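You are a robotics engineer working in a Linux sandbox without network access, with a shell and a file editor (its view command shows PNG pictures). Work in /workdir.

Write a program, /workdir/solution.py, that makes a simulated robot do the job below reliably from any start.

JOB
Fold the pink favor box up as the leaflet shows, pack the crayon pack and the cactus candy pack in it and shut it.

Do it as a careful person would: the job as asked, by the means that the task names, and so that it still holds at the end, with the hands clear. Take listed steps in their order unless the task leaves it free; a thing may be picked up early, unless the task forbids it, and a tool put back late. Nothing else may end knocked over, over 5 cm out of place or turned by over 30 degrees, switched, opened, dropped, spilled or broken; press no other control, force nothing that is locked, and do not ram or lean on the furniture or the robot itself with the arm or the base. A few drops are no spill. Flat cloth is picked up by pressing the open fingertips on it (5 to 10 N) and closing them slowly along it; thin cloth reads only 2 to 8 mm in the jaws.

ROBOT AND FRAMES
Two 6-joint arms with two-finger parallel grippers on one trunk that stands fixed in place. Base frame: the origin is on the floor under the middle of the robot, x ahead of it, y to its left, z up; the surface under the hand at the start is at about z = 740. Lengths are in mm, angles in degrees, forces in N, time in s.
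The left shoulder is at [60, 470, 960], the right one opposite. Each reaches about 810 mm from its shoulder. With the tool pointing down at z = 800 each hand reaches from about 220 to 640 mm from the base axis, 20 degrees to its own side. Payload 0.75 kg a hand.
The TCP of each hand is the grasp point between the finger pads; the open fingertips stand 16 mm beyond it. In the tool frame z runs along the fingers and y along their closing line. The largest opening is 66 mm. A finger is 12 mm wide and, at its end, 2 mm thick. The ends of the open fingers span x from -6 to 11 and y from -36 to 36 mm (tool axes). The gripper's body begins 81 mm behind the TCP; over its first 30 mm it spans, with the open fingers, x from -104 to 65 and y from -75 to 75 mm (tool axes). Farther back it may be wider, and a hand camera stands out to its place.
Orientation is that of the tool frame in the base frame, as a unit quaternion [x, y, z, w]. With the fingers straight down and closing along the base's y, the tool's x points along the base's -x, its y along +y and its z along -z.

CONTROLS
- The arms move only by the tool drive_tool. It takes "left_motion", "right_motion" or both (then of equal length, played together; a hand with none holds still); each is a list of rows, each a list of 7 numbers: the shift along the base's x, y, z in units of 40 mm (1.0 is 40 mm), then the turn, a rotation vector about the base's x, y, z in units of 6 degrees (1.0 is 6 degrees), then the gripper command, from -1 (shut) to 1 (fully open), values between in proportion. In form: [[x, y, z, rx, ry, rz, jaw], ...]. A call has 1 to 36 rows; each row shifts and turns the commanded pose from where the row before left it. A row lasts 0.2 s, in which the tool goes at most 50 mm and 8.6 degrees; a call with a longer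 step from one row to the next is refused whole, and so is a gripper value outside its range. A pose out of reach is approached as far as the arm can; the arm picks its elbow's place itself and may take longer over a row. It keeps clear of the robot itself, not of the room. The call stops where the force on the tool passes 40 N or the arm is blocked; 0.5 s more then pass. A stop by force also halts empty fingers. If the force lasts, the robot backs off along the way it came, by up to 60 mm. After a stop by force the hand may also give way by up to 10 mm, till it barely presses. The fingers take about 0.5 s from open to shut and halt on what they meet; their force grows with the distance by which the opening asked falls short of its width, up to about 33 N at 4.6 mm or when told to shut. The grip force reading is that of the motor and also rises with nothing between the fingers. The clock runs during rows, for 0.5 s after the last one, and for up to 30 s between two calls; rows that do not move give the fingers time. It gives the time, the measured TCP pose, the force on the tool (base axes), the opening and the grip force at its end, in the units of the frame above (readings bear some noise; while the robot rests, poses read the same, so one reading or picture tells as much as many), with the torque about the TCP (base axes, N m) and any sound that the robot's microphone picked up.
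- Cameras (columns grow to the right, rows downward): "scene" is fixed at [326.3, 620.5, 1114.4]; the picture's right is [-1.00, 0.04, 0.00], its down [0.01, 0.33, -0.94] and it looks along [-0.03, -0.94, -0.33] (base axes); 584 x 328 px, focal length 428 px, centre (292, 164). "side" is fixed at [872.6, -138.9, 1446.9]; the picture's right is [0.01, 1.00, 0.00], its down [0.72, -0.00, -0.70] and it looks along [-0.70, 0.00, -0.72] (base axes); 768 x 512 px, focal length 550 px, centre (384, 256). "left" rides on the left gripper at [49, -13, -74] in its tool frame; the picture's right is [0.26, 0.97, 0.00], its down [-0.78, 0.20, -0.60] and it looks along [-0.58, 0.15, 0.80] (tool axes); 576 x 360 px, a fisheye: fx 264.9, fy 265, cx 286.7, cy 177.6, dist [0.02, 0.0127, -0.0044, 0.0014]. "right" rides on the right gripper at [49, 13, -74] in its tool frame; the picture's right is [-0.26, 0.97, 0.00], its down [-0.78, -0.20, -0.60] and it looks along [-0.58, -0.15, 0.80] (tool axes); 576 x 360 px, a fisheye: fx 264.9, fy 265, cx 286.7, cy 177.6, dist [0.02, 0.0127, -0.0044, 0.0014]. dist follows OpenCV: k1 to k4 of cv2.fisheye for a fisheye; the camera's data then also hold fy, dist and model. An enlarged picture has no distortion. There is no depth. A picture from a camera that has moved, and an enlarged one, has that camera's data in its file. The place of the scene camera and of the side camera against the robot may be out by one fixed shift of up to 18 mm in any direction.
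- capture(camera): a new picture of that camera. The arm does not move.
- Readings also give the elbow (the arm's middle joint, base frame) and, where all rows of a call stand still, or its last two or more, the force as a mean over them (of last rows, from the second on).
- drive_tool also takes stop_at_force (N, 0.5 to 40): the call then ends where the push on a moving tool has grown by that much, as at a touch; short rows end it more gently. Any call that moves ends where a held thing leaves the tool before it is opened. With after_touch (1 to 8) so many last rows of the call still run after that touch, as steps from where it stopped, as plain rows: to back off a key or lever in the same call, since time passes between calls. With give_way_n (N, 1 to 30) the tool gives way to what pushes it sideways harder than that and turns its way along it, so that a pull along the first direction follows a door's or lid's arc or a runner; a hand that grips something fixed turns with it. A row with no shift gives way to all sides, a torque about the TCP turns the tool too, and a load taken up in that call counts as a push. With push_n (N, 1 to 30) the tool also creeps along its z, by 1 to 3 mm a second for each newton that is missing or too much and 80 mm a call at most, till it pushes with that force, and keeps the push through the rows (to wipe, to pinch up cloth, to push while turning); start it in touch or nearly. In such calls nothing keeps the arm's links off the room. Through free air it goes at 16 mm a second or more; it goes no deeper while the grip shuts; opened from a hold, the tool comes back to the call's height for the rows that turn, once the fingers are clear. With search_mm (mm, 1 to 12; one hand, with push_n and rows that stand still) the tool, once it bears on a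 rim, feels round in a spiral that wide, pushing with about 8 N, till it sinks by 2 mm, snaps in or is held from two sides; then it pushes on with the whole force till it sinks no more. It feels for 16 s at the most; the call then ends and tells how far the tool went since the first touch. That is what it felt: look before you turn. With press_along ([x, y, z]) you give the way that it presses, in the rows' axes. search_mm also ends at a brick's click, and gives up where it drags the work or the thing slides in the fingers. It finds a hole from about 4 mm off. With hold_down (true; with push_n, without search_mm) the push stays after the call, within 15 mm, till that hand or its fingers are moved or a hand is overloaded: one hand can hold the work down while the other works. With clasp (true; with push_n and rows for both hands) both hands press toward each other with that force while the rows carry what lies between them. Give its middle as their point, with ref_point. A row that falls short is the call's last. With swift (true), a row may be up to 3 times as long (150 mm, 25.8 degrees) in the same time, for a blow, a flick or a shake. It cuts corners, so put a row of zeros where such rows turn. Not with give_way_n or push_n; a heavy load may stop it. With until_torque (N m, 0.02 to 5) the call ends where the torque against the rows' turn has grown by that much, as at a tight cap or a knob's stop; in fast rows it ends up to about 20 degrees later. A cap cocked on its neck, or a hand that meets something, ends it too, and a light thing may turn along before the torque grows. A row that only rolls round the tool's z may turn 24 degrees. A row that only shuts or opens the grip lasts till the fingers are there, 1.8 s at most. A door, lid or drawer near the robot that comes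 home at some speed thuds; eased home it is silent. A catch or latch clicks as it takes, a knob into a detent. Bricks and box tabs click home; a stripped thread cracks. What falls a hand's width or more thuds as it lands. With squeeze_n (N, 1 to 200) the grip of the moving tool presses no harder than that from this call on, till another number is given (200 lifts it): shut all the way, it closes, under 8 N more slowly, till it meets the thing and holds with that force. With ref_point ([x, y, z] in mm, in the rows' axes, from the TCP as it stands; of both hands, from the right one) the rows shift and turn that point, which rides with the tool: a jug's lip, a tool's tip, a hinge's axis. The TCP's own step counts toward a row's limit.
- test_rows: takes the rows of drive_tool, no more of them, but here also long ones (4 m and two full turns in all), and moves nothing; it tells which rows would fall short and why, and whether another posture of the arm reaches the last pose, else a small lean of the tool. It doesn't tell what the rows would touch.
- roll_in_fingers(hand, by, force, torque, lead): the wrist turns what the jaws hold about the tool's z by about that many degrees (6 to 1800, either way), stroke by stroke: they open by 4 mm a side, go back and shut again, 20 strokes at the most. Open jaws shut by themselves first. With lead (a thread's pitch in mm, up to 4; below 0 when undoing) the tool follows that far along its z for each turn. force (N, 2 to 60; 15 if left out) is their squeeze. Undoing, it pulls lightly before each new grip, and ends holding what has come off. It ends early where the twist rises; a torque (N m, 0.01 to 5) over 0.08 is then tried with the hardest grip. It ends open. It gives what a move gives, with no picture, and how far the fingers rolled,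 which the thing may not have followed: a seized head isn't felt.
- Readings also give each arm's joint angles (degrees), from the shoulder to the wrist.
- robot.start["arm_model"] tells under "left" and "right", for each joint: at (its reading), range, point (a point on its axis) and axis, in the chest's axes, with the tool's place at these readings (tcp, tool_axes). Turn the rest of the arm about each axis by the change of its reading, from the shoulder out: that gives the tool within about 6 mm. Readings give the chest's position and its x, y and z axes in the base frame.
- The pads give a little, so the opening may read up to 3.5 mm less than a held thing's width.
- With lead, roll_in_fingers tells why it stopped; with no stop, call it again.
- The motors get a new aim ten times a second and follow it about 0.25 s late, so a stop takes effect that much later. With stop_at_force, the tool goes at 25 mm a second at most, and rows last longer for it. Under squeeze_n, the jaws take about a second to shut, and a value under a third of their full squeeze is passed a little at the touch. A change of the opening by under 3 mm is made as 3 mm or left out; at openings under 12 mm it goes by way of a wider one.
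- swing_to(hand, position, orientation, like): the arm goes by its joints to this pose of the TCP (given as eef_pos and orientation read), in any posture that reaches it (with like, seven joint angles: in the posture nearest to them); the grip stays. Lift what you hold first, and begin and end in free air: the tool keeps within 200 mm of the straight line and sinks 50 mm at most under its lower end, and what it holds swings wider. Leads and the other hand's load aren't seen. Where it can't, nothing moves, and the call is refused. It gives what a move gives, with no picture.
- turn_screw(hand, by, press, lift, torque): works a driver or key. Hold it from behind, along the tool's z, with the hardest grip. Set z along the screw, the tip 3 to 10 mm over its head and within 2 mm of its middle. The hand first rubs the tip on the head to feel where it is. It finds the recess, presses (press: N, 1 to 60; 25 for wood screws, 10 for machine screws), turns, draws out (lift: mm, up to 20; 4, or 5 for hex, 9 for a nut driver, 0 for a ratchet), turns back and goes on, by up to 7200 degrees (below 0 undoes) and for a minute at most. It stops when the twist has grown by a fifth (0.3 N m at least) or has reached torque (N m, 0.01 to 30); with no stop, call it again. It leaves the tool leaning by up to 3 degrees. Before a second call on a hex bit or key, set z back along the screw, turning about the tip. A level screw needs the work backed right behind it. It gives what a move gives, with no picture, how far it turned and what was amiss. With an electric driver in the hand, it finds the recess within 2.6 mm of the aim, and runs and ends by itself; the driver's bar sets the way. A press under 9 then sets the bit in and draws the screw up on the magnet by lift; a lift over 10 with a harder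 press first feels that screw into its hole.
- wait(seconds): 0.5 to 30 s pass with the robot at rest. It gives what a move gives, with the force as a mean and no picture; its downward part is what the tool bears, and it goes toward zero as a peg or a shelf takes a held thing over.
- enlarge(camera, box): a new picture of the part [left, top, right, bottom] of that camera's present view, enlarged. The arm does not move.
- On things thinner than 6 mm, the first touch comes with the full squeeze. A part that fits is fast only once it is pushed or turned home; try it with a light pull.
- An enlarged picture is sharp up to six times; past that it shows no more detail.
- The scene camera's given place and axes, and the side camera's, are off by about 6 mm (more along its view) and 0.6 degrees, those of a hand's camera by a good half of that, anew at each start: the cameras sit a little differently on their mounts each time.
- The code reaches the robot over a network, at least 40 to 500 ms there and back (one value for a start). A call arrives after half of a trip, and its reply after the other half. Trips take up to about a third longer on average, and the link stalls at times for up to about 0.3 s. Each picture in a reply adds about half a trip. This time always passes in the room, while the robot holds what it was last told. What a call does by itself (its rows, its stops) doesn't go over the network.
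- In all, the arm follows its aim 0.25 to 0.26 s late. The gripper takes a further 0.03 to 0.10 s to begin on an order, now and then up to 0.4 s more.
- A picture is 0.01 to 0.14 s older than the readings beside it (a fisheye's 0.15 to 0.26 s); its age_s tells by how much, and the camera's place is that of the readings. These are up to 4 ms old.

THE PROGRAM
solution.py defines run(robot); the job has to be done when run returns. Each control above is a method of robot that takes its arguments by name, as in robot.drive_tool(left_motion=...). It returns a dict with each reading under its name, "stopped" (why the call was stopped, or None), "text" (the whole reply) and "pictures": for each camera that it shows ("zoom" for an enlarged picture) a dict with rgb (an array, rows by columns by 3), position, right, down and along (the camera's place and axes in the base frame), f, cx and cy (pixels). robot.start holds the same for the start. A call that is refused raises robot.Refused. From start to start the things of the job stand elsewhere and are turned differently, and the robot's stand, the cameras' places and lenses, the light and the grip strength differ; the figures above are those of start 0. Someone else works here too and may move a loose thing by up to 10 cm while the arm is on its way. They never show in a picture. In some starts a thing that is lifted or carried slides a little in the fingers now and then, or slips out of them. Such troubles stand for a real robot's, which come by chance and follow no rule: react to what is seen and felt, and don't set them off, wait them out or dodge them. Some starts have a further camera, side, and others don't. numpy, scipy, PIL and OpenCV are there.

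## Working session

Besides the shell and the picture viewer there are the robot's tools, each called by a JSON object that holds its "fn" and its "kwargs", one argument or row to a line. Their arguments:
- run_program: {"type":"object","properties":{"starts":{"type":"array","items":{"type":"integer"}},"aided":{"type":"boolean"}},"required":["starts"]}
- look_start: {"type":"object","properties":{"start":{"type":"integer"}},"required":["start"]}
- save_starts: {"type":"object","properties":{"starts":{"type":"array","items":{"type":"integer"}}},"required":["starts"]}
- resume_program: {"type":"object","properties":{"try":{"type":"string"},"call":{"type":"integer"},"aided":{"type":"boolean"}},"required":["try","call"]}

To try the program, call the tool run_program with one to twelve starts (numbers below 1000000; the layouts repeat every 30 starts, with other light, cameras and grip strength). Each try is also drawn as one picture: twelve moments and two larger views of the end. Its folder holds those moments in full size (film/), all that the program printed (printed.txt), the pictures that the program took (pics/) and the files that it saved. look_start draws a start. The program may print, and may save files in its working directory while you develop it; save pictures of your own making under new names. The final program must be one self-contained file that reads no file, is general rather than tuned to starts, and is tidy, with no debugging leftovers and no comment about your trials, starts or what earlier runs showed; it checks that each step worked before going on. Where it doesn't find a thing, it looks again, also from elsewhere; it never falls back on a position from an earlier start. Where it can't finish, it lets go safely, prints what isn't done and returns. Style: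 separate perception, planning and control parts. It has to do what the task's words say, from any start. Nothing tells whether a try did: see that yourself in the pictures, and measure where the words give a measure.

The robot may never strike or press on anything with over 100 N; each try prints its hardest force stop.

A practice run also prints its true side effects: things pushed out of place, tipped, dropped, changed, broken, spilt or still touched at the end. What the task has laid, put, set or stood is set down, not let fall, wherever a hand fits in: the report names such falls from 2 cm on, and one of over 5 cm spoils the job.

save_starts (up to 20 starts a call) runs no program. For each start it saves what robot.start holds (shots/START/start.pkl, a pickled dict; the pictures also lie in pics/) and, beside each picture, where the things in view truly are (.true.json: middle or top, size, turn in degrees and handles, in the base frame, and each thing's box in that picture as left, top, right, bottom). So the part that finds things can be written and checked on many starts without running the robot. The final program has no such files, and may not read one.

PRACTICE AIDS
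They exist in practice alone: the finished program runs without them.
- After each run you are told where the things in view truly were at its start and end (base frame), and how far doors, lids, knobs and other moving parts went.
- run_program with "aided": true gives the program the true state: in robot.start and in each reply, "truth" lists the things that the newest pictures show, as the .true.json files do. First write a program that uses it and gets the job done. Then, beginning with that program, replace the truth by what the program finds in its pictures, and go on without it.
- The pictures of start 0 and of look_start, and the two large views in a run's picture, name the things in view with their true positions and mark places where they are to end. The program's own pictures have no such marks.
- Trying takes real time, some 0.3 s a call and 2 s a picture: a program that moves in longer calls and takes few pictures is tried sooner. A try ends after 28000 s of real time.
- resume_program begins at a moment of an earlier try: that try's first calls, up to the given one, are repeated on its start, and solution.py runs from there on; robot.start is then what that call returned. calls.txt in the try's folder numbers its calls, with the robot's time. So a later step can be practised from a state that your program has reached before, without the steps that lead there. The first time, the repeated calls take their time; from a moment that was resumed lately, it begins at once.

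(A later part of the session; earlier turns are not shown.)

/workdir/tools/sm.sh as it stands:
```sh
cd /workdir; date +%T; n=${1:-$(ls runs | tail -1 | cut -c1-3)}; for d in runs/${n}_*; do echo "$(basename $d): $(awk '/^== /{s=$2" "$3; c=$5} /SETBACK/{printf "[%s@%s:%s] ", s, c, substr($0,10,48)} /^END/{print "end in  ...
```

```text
truly, at the start (base frame, mm): pink favor box middle [329.0, 38.0, 741.0], turned -71.0 degrees; crayon pack middle [374.0, 352.0, 749.0], turned 144.0 degrees; pink favor box inside top [333.0, 39.0, 743.0], turned -71.0 degrees; cactus candy pack middle [377.0, -245.0, 750.0], turned 93.0 degrees; pink favor box right outer wall middle [366.0, -72.0, 741.0], turned to -0.0 degrees (shut 90.0, open 0.0); pink favor box right wall top middle [376.0, -101.0, 741.0], turned to 0.0 degrees (shut 90.0, open 0.0); pink favor box right front ear middle [286.0, -92.0, 741.0], turned to -0.0 degrees (shut 90.0, open 0.0); pink favor box right inner wall middle [386.0, -130.0, 741.0], turned to 0.0 degrees (shut 90.0, open 0.0); pink favor box right back ear middle [443.0, -40.0, 741.0], turned to 0.0 degrees (shut 90.0, open 0.0); pink favor box left back ear middle [373.0, 168.0, 741.0], turned to 0.0 degrees (shut 90.0, open 0.0); pink favor box front wall middle [250.0, 11.0, 741.0], turned to 0.0 degrees (shut 90.0, open 0.0); pink favor box left wall top middle [283.0, 177.0, 741.0], turned to 0.0 degrees (shut 90.0, open 0.0); pink favor box left outer wall middle [292.0, 148.0, 741.0], turned to -0.0 degrees (shut 90.0, open 0.0); pink favor box left inner wall middle [273.0, 206.0, 741.0], turned to 0.0 degrees (shut 90.0, open 0.0); pink favor box left lid wing middle [457.0, 183.0, 741.0], turned to 0.0 degrees (shut 90.0, open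 0.0); pink favor box back wall middle [409.0, 65.0, 741.0], turned to -0.0 degrees (shut 90.0, open 0.0)
truly, at the end (base frame, mm): pink favor box middle [370.0, 2.0, 741.0], turned -92.0 degrees; crayon pack middle [495.0, 385.0, 749.0], turned -149.0 degrees; pink favor box inside top [374.0, 2.0, 743.0], turned -92.0 degrees; cactus candy pack middle [504.0, -381.0, 750.0], turned 151.0 degrees; pink favor box front wall middle [306.0, 4.0, 767.0], turned to 72.9 degrees (shut 90.0, open 0.0); pink favor box right front ear middle [303.0, -106.0, 766.0], turned to -0.7 degrees (shut 90.0, open 0.0); pink favor box left front ear middle [332.0, 87.0, 774.0], turned to 91.8 degrees (shut 90.0, open 0.0); pink favor box back wall middle [450.0, 0.0, 757.0], turned to 33.7 degrees (shut 90.0, open 0.0); pink favor box left outer wall middle [373.0, 118.0, 742.0], turned to 0.0 degrees (shut 90.0, open 0.0); pink favor box right outer wall middle [367.0, -114.0, 742.0], turned to 0.0 degrees (shut 90.0, open 0.0); pink favor box left back ear middle [437.0, 85.0, 777.0], turned to 90.5 degrees (shut 90.0, open 0.0); pink favor box right wall top middle [366.0, -145.0, 742.0], turned to 0.1 degrees (shut 90.0, open 0.0); pink favor box left wall top middle [374.0, 149.0, 742.0], turned to 0.2 degrees (shut 90.0, open 0.0); pink favor box right inner wall middle [365.0, -175.0, 742.0], turned to -0.0 degrees (shut 90.0, open 0.0); pink favor box right back ear middle [446.0, -110.0, 756.0], turned to 0.0 degrees (shut 90.0, open 0.0); pink favor box left inner wall middle [375.0, 179.0, 742.0], turned to -0.0 degrees (shut 90.0, open 0.0)
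truly, parts that move: pink favor box right outer wall turns from 90 (shut) to 0 (open) degrees: -0 at the start, -0 to 5.5 on the way, 0 at the end; pink favor box right wall top turns from 90 (shut) to 0 (open) degrees: 0 at the start, 0 to 0.1 on the way, 0.1 at the end; pink favor box right front ear turns from 90 (shut) to 0 (open) degrees: -0 at the start, -14.1 to 0.1 on the way, -0.7 at the end; pink favor box right inner wall turns from 90 (shut) to 0 (open) degrees: 0 at the start, 0 to 0 on the way, -0 at the end; pink favor box right back ear turns from 90 (shut) to 0 (open) degrees: 0 at the start, 0 to 0 on the way, 0 at the end; pink favor box left back ear turns from 90 (shut) to 0 (open) degrees: 0 at the start, 0 to 172 on the way, 90.5 at the end; pink favor box front wall turns from 90 (shut) to 0 (open) degrees: 0 at the start, 0 to 141.5 on the way, 72.9 at the end; pink favor box left wall top turns from 90 (shut) to 0 (open) degrees: 0 at the start, 0 to 0.2 on the way, 0.2 at the end
7 fold_ears a pose was out of reach
7 fold_ears a pose was out of reach
7 fold_ears a pose was out of reach
7 fold_ears a pose was out of reach
7 fold_ears a pose was out of reach

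start 17: the program ran to its end; ended at 642 s after 386 calls; force stops 0; side effects: none; picture: runs/063_start17/film.png
truly, at the start (base frame, mm): pink favor box middle [339.0, -15.0, 741.0], turned -123.0 degrees; crayon pack middle [413.0, 227.0, 749.0], turned 138.0 degrees; pink favor box inside top [343.0, -18.0, 743.0], turned -123.0 degrees; cactus candy pack middle [372.0, -355.0, 750.0], turned -174.0 degrees; pink favor box right back ear middle [349.0, -152.0, 741.0], turned to 0.0 degrees (shut 90.0, open 0.0); pink favor box right lid wing middle [427.0, -188.0, 741.0], turned to 0.0 degrees (shut 90.0, open 0.0); pink favor box left front ear middle [329.0, 122.0, 741.0], turned to -0.0 degrees (shut 90.0, open 0.0); pink favor box right outer wall middle [276.0, -113.0, 741.0], turned to -0.0 degrees (shut 90.0, open 0.0); pink favor box right wall top middle [260.0, -139.0, 741.0], turned to 0.0 degrees (shut 90.0, open 0.0); pink favor box left outer wall middle [402.0, 82.0, 741.0], turned to -0.0 degrees (shut 90.0, open 0.0); pink favor box left wall top middle [419.0, 108.0, 741.0], turned to 0.0 degrees (shut 90.0, open 0.0); pink favor box right inner wall middle [243.0, -164.0, 741.0], turned to 0.0 degrees (shut 90.0, open 0.0); pink favor box back wall middle [410.0, -61.0, 741.0], turned to -0.0 degrees (shut 90.0, open 0.0); pink favor box lid middle [479.0, -106.0, 741.0], turned to -0.0 degrees (shut 90.0, open 0.0); pink favor box left inner wall middle [435.0, 133.0, 741.0], turned to 0.0 degrees (shut 90.0, open 0.0); pink favor box front wall middle [269.0, 30.0, 741.0], turned to 0.0 degrees (shut 90.0, open 0.0)
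truly, at the end (base frame, mm): pink favor box middle [382.0, -8.0, 741.0], turned -87.0 degrees; crayon pack middle [386.0, 25.0, 752.0], turned 180.0 degrees; pink favor box inside top [386.0, -8.0, 743.0], turned -87.0 degrees; cactus candy pack middle [385.0, -38.0, 753.0], turned -178.0 degrees; pink favor box right wall top middle [386.0, -93.0, 796.0], turned to 93.4 degrees (shut 90.0, open 0.0); pink favor box left wall top middle [378.0, 77.0, 797.0], turned to 88.6 degrees (shut 90.0, open 0.0); pink favor box right outer wall middle [386.0, -97.0, 769.0], turned to 89.5 degrees (shut 90.0, open 0.0); pink favor box right front ear middle [354.0, -95.0, 768.0], turned to 89.5 degrees (shut 90.0, open 0.0); pink favor box right inner wall middle [386.0, -90.0, 769.0], turned to 85.8 degrees (shut 90.0, open 0.0); pink favor box left outer wall middle [378.0, 80.0, 769.0], turned to 89.5 degrees (shut 90.0, open 0.0); pink favor box right lid wing middle [385.0, -80.0, 775.0], turned to 103.3 degrees (shut 90.0, open 0.0); pink favor box right back ear middle [417.0, -92.0, 767.0], turned to 89.5 degrees (shut 90.0, open 0.0); pink favor box left inner wall middle [378.0, 73.0, 770.0], turned to 90.6 degrees (shut 90.0, open 0.0); pink favor box left back ear middle [409.0, 78.0, 767.0], turned to 89.5 degrees (shut 90.0, open 0.0); pink favor box left front ear middle [346.0, 75.0, 768.0], turned to 89.5 degrees (shut 90.0, open 0.0); pink favor box left lid wing middle [379.0, 64.0, 775.0], turned to 103.3 degrees (shut 90.0, open 0.0)
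truly, parts that move: pink favor box right back ear turns from 90 (shut) to 0 (open) degrees: 0 at the start, 0 to 172 on the way, 89.5 at the end; pink favor box right lid wing turns from 90 (shut) to 0 (open) degrees: 0 at the start, -1.3 to 172 on the way, 103.3 at the end; pink favor box left front ear turns from 90 (shut) to 0 (open) degrees: -0 at the start, -19.8 to 172 on the way, 89.5 at the end; pink favor box right outer wall turns from 90 (shut) to 0 (open) degrees: -0 at the start, -0 to 90.7 on the way, 89.5 at the end; pink favor box right wall top turns from 90 (shut) to 0 (open) degrees: 0 at the start, 0 to 98.6 on the way, 93.4 at the end; pink favor box left outer wall turns from 90 (shut) to 0 (open) degrees: -0 at the start, -0 to 90.8 on the way, 89.5 at the end; pink favor box left wall top turns from 90 (shut) to 0 (open) degrees: 0 at the start, 0 to 90.5 on the way, 88.6 at the end; pink favor box right inner wall turns from 90 (shut) to 0 (open) degrees: 0 at the start, 0 to 110.6 on the way, 85.8 at the end
1 make_room the candy pack is not in the fingers

start 18: the program ran to its end; ended at 664 s after 387 calls; force stops 2, the hardest at 51 N; side effects: none; picture: runs/063_start18/film.png
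truly, at the start (base frame, mm): pink favor box middle [353.0, -13.0, 741.0], turned -82.0 degrees; crayon pack middle [387.0, 340.0, 749.0], turned -47.0 degrees; pink favor box inside top [357.0, -12.0, 743.0], turned -82.0 degrees; cactus candy pack middle [365.0, -290.0, 750.0], turned -142.0 degrees; pink favor box left inner wall middle [330.0, 163.0, 741.0], turned to 0.0 degrees (shut 90.0, open 0.0); pink favor box right inner wall middle [377.0, -189.0, 741.0], turned to 0.0 degrees (shut 90.0, open 0.0); pink favor box right wall top middle [373.0, -159.0, 741.0], turned to 0.0 degrees (shut 90.0, open 0.0); pink favor box left wall top middle [334.0, 133.0, 741.0], turned to 0.0 degrees (shut 90.0, open 0.0); pink favor box right outer wall middle [369.0, -128.0, 741.0], turned to -0.0 degrees (shut 90.0, open 0.0); pink favor box left back ear middle [421.0, 107.0, 741.0], turned to 0.0 degrees (shut 90.0, open 0.0); pink favor box left outer wall middle [338.0, 102.0, 741.0], turned to -0.0 degrees (shut 90.0, open 0.0); pink favor box right front ear middle [286.0, -133.0, 741.0], turned to -0.0 degrees (shut 90.0, open 0.0); pink favor box right back ear middle [450.0, -111.0, 741.0], turned to 0.0 degrees (shut 90.0, open 0.0); pink favor box left lid wing middle [507.0, 105.0, 741.0], turned to 0.0 degrees (shut 90.0, open 0.0); pink favor box left front ear middle [257.0, 85.0, 741.0], turned to -0.0 degrees (shut 90.0, open 0.0); pink favor box back wall middle [437.0, -2.0, 741.0], turned to -0.0 degrees (shut 90.0, open 0.0)
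truly, at the end (base frame, mm): pink favor box middle [480.0, -64.0, 742.0], turned -154.0 degrees; crayon pack middle [497.0, 389.0, 749.0], turned 31.0 degrees; pink favor box inside top [482.0, -68.0, 743.0], turned -154.0 degrees; cactus candy pack middle [497.0, -384.0, 750.0], turned 150.0 degrees; pink favor box right front ear middle [389.0, -70.0, 770.0], turned to 91.5 degrees (shut 90.0, open 0.0); pink favor box right outer wall middle [376.0, -115.0, 741.0], turned to -0.0 degrees (shut 90.0, open 0.0); pink favor box right wall top middle [348.0, -128.0, 742.0], turned to 0.2 degrees (shut 90.0, open 0.0); pink favor box right back ear middle [437.0, -156.0, 777.0], turned to 102.8 degrees (shut 90.0, open 0.0); pink favor box right inner wall middle [321.0, -142.0, 742.0], turned to -0.0 degrees (shut 90.0, open 0.0); pink favor box right lid wing middle [456.0, -234.0, 812.0], turned to 19.4 degrees (shut 90.0, open 0.0); pink favor box front wall middle [454.0, -11.0, 769.0], turned to 84.0 degrees (shut 90.0, open 0.0); pink favor box back wall middle [515.0, -135.0, 758.0], turned to 36.4 degrees (shut 90.0, open 0.0); pink favor box lid middle [544.0, -195.0, 806.0], turned to -0.8 degrees (shut 90.0, open 0.0); pink favor box left front ear middle [541.0, 4.0, 770.0], turned to 92.3 degrees (shut 90.0, open 0.0); pink favor box left back ear middle [592.0, -81.0, 776.0], turned to 71.0 degrees (shut 90.0, open 0.0); pink favor box tuck flap middle [572.0, -253.0, 852.0], turned to 0.1 degrees (shut 90.0, open 0.0)
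truly, parts that move: pink favor box left inner wall turns from 90 (shut) to 0 (open) degrees: 0 at the start, 0 to 111.4 on the way, 59.7 at the end; pink favor box right inner wall turns from 90 (shut) to 0 (open) degrees: 0 at the start, 0 to 0 on the way, -0 at the end; pink favor box right wall top turns from 90 (shut) to 0 (open) degrees: 0 at the start, 0 to 0.2 on the way, 0.2 at the end; pink favor box left wall top turns from 90 (shut) to 0 (open) degrees: 0 at the start, 0 to 75.4 on the way, 36.2 at the end; pink favor box right outer wall turns from 90 (shut) to 0 (open) degrees: -0 at the start, -0.1 to 6.1 on the way, -0 at the end; pink favor box left back ear turns from 90 (shut) to 0 (open) degrees: 0 at the start, 0 to 172 on the way, 71 at the end; pink favor box left outer wall turns from 90 (shut) to 0 (open) degrees: -0 at the start, -0 to 93.2 on the way, 23.2 at the end; pink favor box right front ear turns from 90 (shut) to 0 (open) degrees: -0 at the start, -14.7 to 172 on the way, 91.5 at the end
8 close_left_side the left wall has sprung open
8 close_left_side stopped in row 5 (left hand): the force on the tool passed i
8 close_left_side the blank does not follow the fingers
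8 close_left_side stopped in row 7 (left hand): the force on the tool passed i
8 close_left_side the blank does not follow the fingers

start 19: the program ran to its end; ended at 600 s after 350 calls; force stops 0; side effects: none; picture: runs/063_start19/film.png
truly, at the start (base frame, mm): pink favor box middle [346.0, -62.0, 741.0], turned -110.0 degrees; crayon pack middle [344.0, 274.0, 749.0], turned 87.0 degrees; pink favor box inside top [349.0, -63.0, 743.0], turned -110.0 degrees; cactus candy pack middle [588.0, -273.0, 750.0], turned 172.0 degrees; pink favor box left inner wall middle [408.0, 104.0, 741.0], turned to 0.0 degrees (shut 90.0, open 0.0); pink favor box left wall top middle [397.0, 76.0, 741.0], turned to 0.0 degrees (shut 90.0, open 0.0); pink favor box left outer wall middle [386.0, 47.0, 741.0], turned to -0.0 degrees (shut 90.0, open 0.0); pink favor box left front ear middle [307.0, 70.0, 741.0], turned to -0.0 degrees (shut 90.0, open 0.0); pink favor box left back ear middle [462.0, 12.0, 741.0], turned to 0.0 degrees (shut 90.0, open 0.0); pink favor box right outer wall middle [305.0, -170.0, 741.0], turned to -0.0 degrees (shut 90.0, open 0.0); pink favor box right wall top middle [294.0, -199.0, 741.0], turned to 0.0 degrees (shut 90.0, open 0.0); pink favor box right back ear middle [385.0, -194.0, 741.0], turned to 0.0 degrees (shut 90.0, open 0.0); pink favor box right inner wall middle [284.0, -228.0, 741.0], turned to 0.0 degrees (shut 90.0, open 0.0); pink favor box right front ear middle [230.0, -136.0, 741.0], turned to -0.0 degrees (shut 90.0, open 0.0); pink favor box back wall middle [425.0, -91.0, 741.0], turned to -0.0 degrees (shut 90.0, open 0.0); pink favor box front wall middle [267.0, -32.0, 741.0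], turned to 0.0 degrees (shut 90.0, open 0.0)
truly, at the end (base frame, mm): pink favor box middle [399.0, 6.0, 741.0], turned -82.0 degrees; crayon pack middle [398.0, 39.0, 752.0], turned 7.0 degrees; pink favor box inside top [403.0, 7.0, 743.0], turned -82.0 degrees; cactus candy pack middle [405.0, -21.0, 753.0], turned -173.0 degrees; pink favor box left wall top middle [387.0, 91.0, 797.0], turned to 82.2 degrees (shut 90.0, open 0.0); pink favor box right wall top middle [411.0, -78.0, 796.0], turned to 93.6 degrees (shut 90.0, open 0.0); pink favor box right front ear middle [379.0, -83.0, 768.0], turned to 89.5 degrees (shut 90.0, open 0.0); pink favor box left outer wall middle [386.0, 94.0, 769.0], turned to 89.5 degrees (shut 90.0, open 0.0); pink favor box right outer wall middle [411.0, -81.0, 769.0], turned to 89.5 degrees (shut 90.0, open 0.0); pink favor box left back ear middle [418.0, 95.0, 767.0], turned to 89.5 degrees (shut 90.0, open 0.0); pink favor box left inner wall middle [387.0, 87.0, 770.0], turned to 96.9 degrees (shut 90.0, open 0.0); pink favor box right inner wall middle [410.0, -74.0, 769.0], turned to 85.7 degrees (shut 90.0, open 0.0); pink favor box left lid wing middle [389.0, 78.0, 775.0], turned to 103.3 degrees (shut 90.0, open 0.0); pink favor box right lid wing middle [409.0, -65.0, 775.0], turned to 103.3 degrees (shut 90.0, open 0.0); pink favor box left front ear middle [355.0, 86.0, 768.0], turned to 89.5 degrees (shut 90.0, open 0.0); pink favor box right back ear middle [442.0, -74.0, 767.0], turned to 89.5 degrees (shut 90.0, open 0.0)
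truly, parts that move: pink favor box left inner wall turns from 90 (shut) to 0 (open) degrees: 0 at the start, 0 to 110.4 on the way, 96.9 at the end; pink favor box left wall top turns from 90 (shut) to 0 (open) degrees: 0 at the start, 0 to 95.7 on the way, 82.2 at the end; pink favor box left outer wall turns from 90 (shut) to 0 (open) degrees: -0 at the start, -0 to 91.2 on the way, 89.5 at the end; pink favor box left front ear turns from 90 (shut) to 0 (open) degrees: -0 at the start, -28.3 to 172 on the way, 89.5 at the end; pink favor box left back ear turns from 90 (shut) to 0 (open) degrees: 0 at the start, 0 to 172 on the way, 89.5 at the end; pink favor box right outer wall turns from 90 (shut) to 0 (open) degrees: -0 at the start, -0 to 90.8 on the way, 89.5 at the end; pink favor box right wall top turns from 90 (shut) to 0 (open) degrees: 0 at the start, 0 to 98.1 on the way, 93.6 at the end; pink favor box right back ear turns from 90 (shut) to 0 (open) degrees: 0 at the start, 0 to 172 on the way, 89.5 at the end

start 33: the program ran to its end; ended at 670 s after 400 calls; force stops 0; side effects: none; picture: runs/063_start33/film.png
truly, at the start (base frame, mm): pink favor box middle [248.0, -17.0, 741.0], turned -118.0 degrees; crayon pack middle [398.0, 280.0, 749.0], turned -63.0 degrees; pink favor box inside top [252.0, -19.0, 743.0], turned -118.0 degrees; cactus candy pack middle [372.0, -267.0, 750.0], turned -132.0 degrees; pink favor box left inner wall middle [331.0, 139.0, 741.0], turned to 0.0 degrees (shut 90.0, open 0.0); pink favor box left wall top middle [317.0, 112.0, 741.0], turned to 0.0 degrees (shut 90.0, open 0.0); pink favor box left back ear middle [373.0, 41.0, 741.0], turned to 0.0 degrees (shut 90.0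, open 0.0); pink favor box left outer wall middle [303.0, 85.0, 741.0], turned to -0.0 degrees (shut 90.0, open 0.0); pink favor box left lid wing middle [442.0, -10.0, 741.0], turned to 0.0 degrees (shut 90.0, open 0.0); pink favor box left front ear middle [227.0, 119.0, 741.0], turned to -0.0 degrees (shut 90.0, open 0.0); pink favor box back wall middle [322.0, -57.0, 741.0], turned to -0.0 degrees (shut 90.0, open 0.0); pink favor box right lid wing middle [350.0, -182.0, 741.0], turned to 0.0 degrees (shut 90.0, open 0.0); favor box leaflet middle [670.0, 51.0, 873.0], turned -83.0 degrees; pink favor box right back ear middle [269.0, -153.0, 741.0], turned to 0.0 degrees (shut 90.0, open 0.0); pink favor box lid middle [395.0, -95.0, 741.0], turned to -0.0 degrees (shut 90.0, open 0.0); pink favor box front wall middle [174.0, 22.0, 741.0], turned to 0.0 degrees (shut 90.0, open 0.0)
truly, at the end (base frame, mm): pink favor box middle [380.0, 6.0, 741.0], turned -74.0 degrees; crayon pack middle [373.0, 35.0, 752.0], turned 15.0 degrees; pink favor box inside top [384.0, 7.0, 743.0], turned -74.0 degrees; cactus candy pack middle [392.0, -23.0, 753.0], turned -165.0 degrees; pink favor box right wall top middle [404.0, -76.0, 796.0], turned to 93.5 degrees (shut 90.0, open 0.0); pink favor box left wall top middle [356.0, 88.0, 797.0], turned to 87.2 degrees (shut 90.0, open 0.0); pink favor box right outer wall middle [405.0, -79.0, 769.0], turned to 89.5 degrees (shut 90.0, open 0.0); pink favor box left back ear middle [386.0, 97.0, 767.0], turned to 89.5 degrees (shut 90.0, open 0.0); pink favor box left outer wall middle [356.0, 91.0, 769.0], turned to 89.5 degrees (shut 90.0, open 0.0); pink favor box right inner wall middle [403.0, -72.0, 769.0], turned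 to 85.8 degrees (shut 90.0, open 0.0); pink favor box right lid wing middle [401.0, -63.0, 775.0], turned to 103.3 degrees (shut 90.0, open 0.0); pink favor box left inner wall middle [358.0, 84.0, 770.0], turned to 92.1 degrees (shut 90.0, open 0.0); pink favor box left lid wing middle [360.0, 76.0, 775.0], turned to 103.3 degrees (shut 90.0, open 0.0); pink favor box right back ear middle [434.0, -67.0, 767.0], turned to 89.5 degrees (shut 90.0, open 0.0); pink favor box left front ear middle [326.0, 79.0, 768.0], turned to 89.5 degrees (shut 90.0, open 0.0); pink favor box lid middle [381.0, 6.0, 794.0], turned to 91.2 degrees (shut 90.0, open 0.0)
truly, parts that move: pink favor box left inner wall turns from 90 (shut) to 0 (open) degrees: 0 at the start, 0 to 110.9 on the way, 92.1 at the end; pink favor box left wall top turns from 90 (shut) to 0 (open) degrees: 0 at the start, 0 to 89 on the way, 87.2 at the end; pink favor box left back ear turns from 90 (shut) to 0 (open) degrees: 0 at the start, 0 to 172 on the way, 89.5 at the end; pink favor box left outer wall turns from 90 (shut) to 0 (open) degrees: -0 at the start, -0 to 91.7 on the way, 89.5 at the end; pink favor box left lid wing turns from 90 (shut) to 0 (open) degrees: 0 at the start, 0 to 172 on the way, 103.3 at the end; pink favor box left front ear turns from 90 (shut) to 0 (open) degrees: -0 at the start, -17.1 to 172 on the way, 89.5 at the end; pink favor box back wall turns from 90 (shut) to 0 (open) degrees: -0 at the start, -0 to 92.6 on the way, 91.2 at the end; pink favor box right lid wing turns from 90 (shut) to 0 (open) degrees: 0 at the start, 0 to 172 on the way, 103.3 at the end
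14 fold_wings the wing was not caught
```

```bash
cd /workdir; bash tools/sm.sh
```

```text
21:38:07
063_start1: end in 15 shut_lid t=689 real=980
063_start13: end in 15 shut_lid t=698 real=973
063_start15: [3 pry_wing@68: the wing lies flat] [7 fold_ears@186: a pose was out of reach] [7 fold_ears@203: a pose was out of reach] [7 fold_ears@220: a pose was out of reach] [7 fold_ears@237: a pose was out of reach] end in 7 fold_ears t=420 real=543
063_start16: [7 fold_ears@143: a pose was out of reach] [7 fold_ears@160: a pose was out of reach] [7 fold_ears@176: a pose was out of reach] [7 fold_ears@192: a pose was out of reach] [7 fold_ears@209: a pose was out of reach] end in 7 fold_ears t=421 real=522
063_start17: [1 make_room@22: the candy pack is not in the fingers] end in 15 shut_lid t=642 real=942
063_start18: [8 close_left_side@164: the left wall has sprung open] [8 close_left_side@213: stopped in row 5 (left hand): the force on the ] [8 close_left_side@235: the blank does not follow the fingers] [8 close_left_side@300: stopped in row 7 (left hand): the force on the ] [8 close_left_side@321: the blank does not follow the fingers] end in 8 close_left_side t=663 real=944
063_start19: end in 15 shut_lid t=599 real=871
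063_start33: [14 fold_wings@288: the wing was not caught] end in 15 shut_lid t=670 real=1004
063_start6: [1 make_room@22: the candy pack is not in the fingers] end in 15 shut_lid t=610 real=893
063_start8: end in 15 shut_lid t=698 real=991
```

```bash
cd /workdir && ls && ls runs | tail -15 && wc -l src/*
```

```text
exp
pics
runs
shots
solution.py
src
start0
tmp
tools
062_start5
062_start6
062_start7
062_start8
062_start9
063_start1
063_start13
063_start15
063_start16
063_start17
063_start18
063_start19
063_start33
063_start6
063_start8
  198 src/a_geometry.py
  416 src/b_perception.py
  249 src/c_control.py
  642 src/d_planning.py
 1505 total
```

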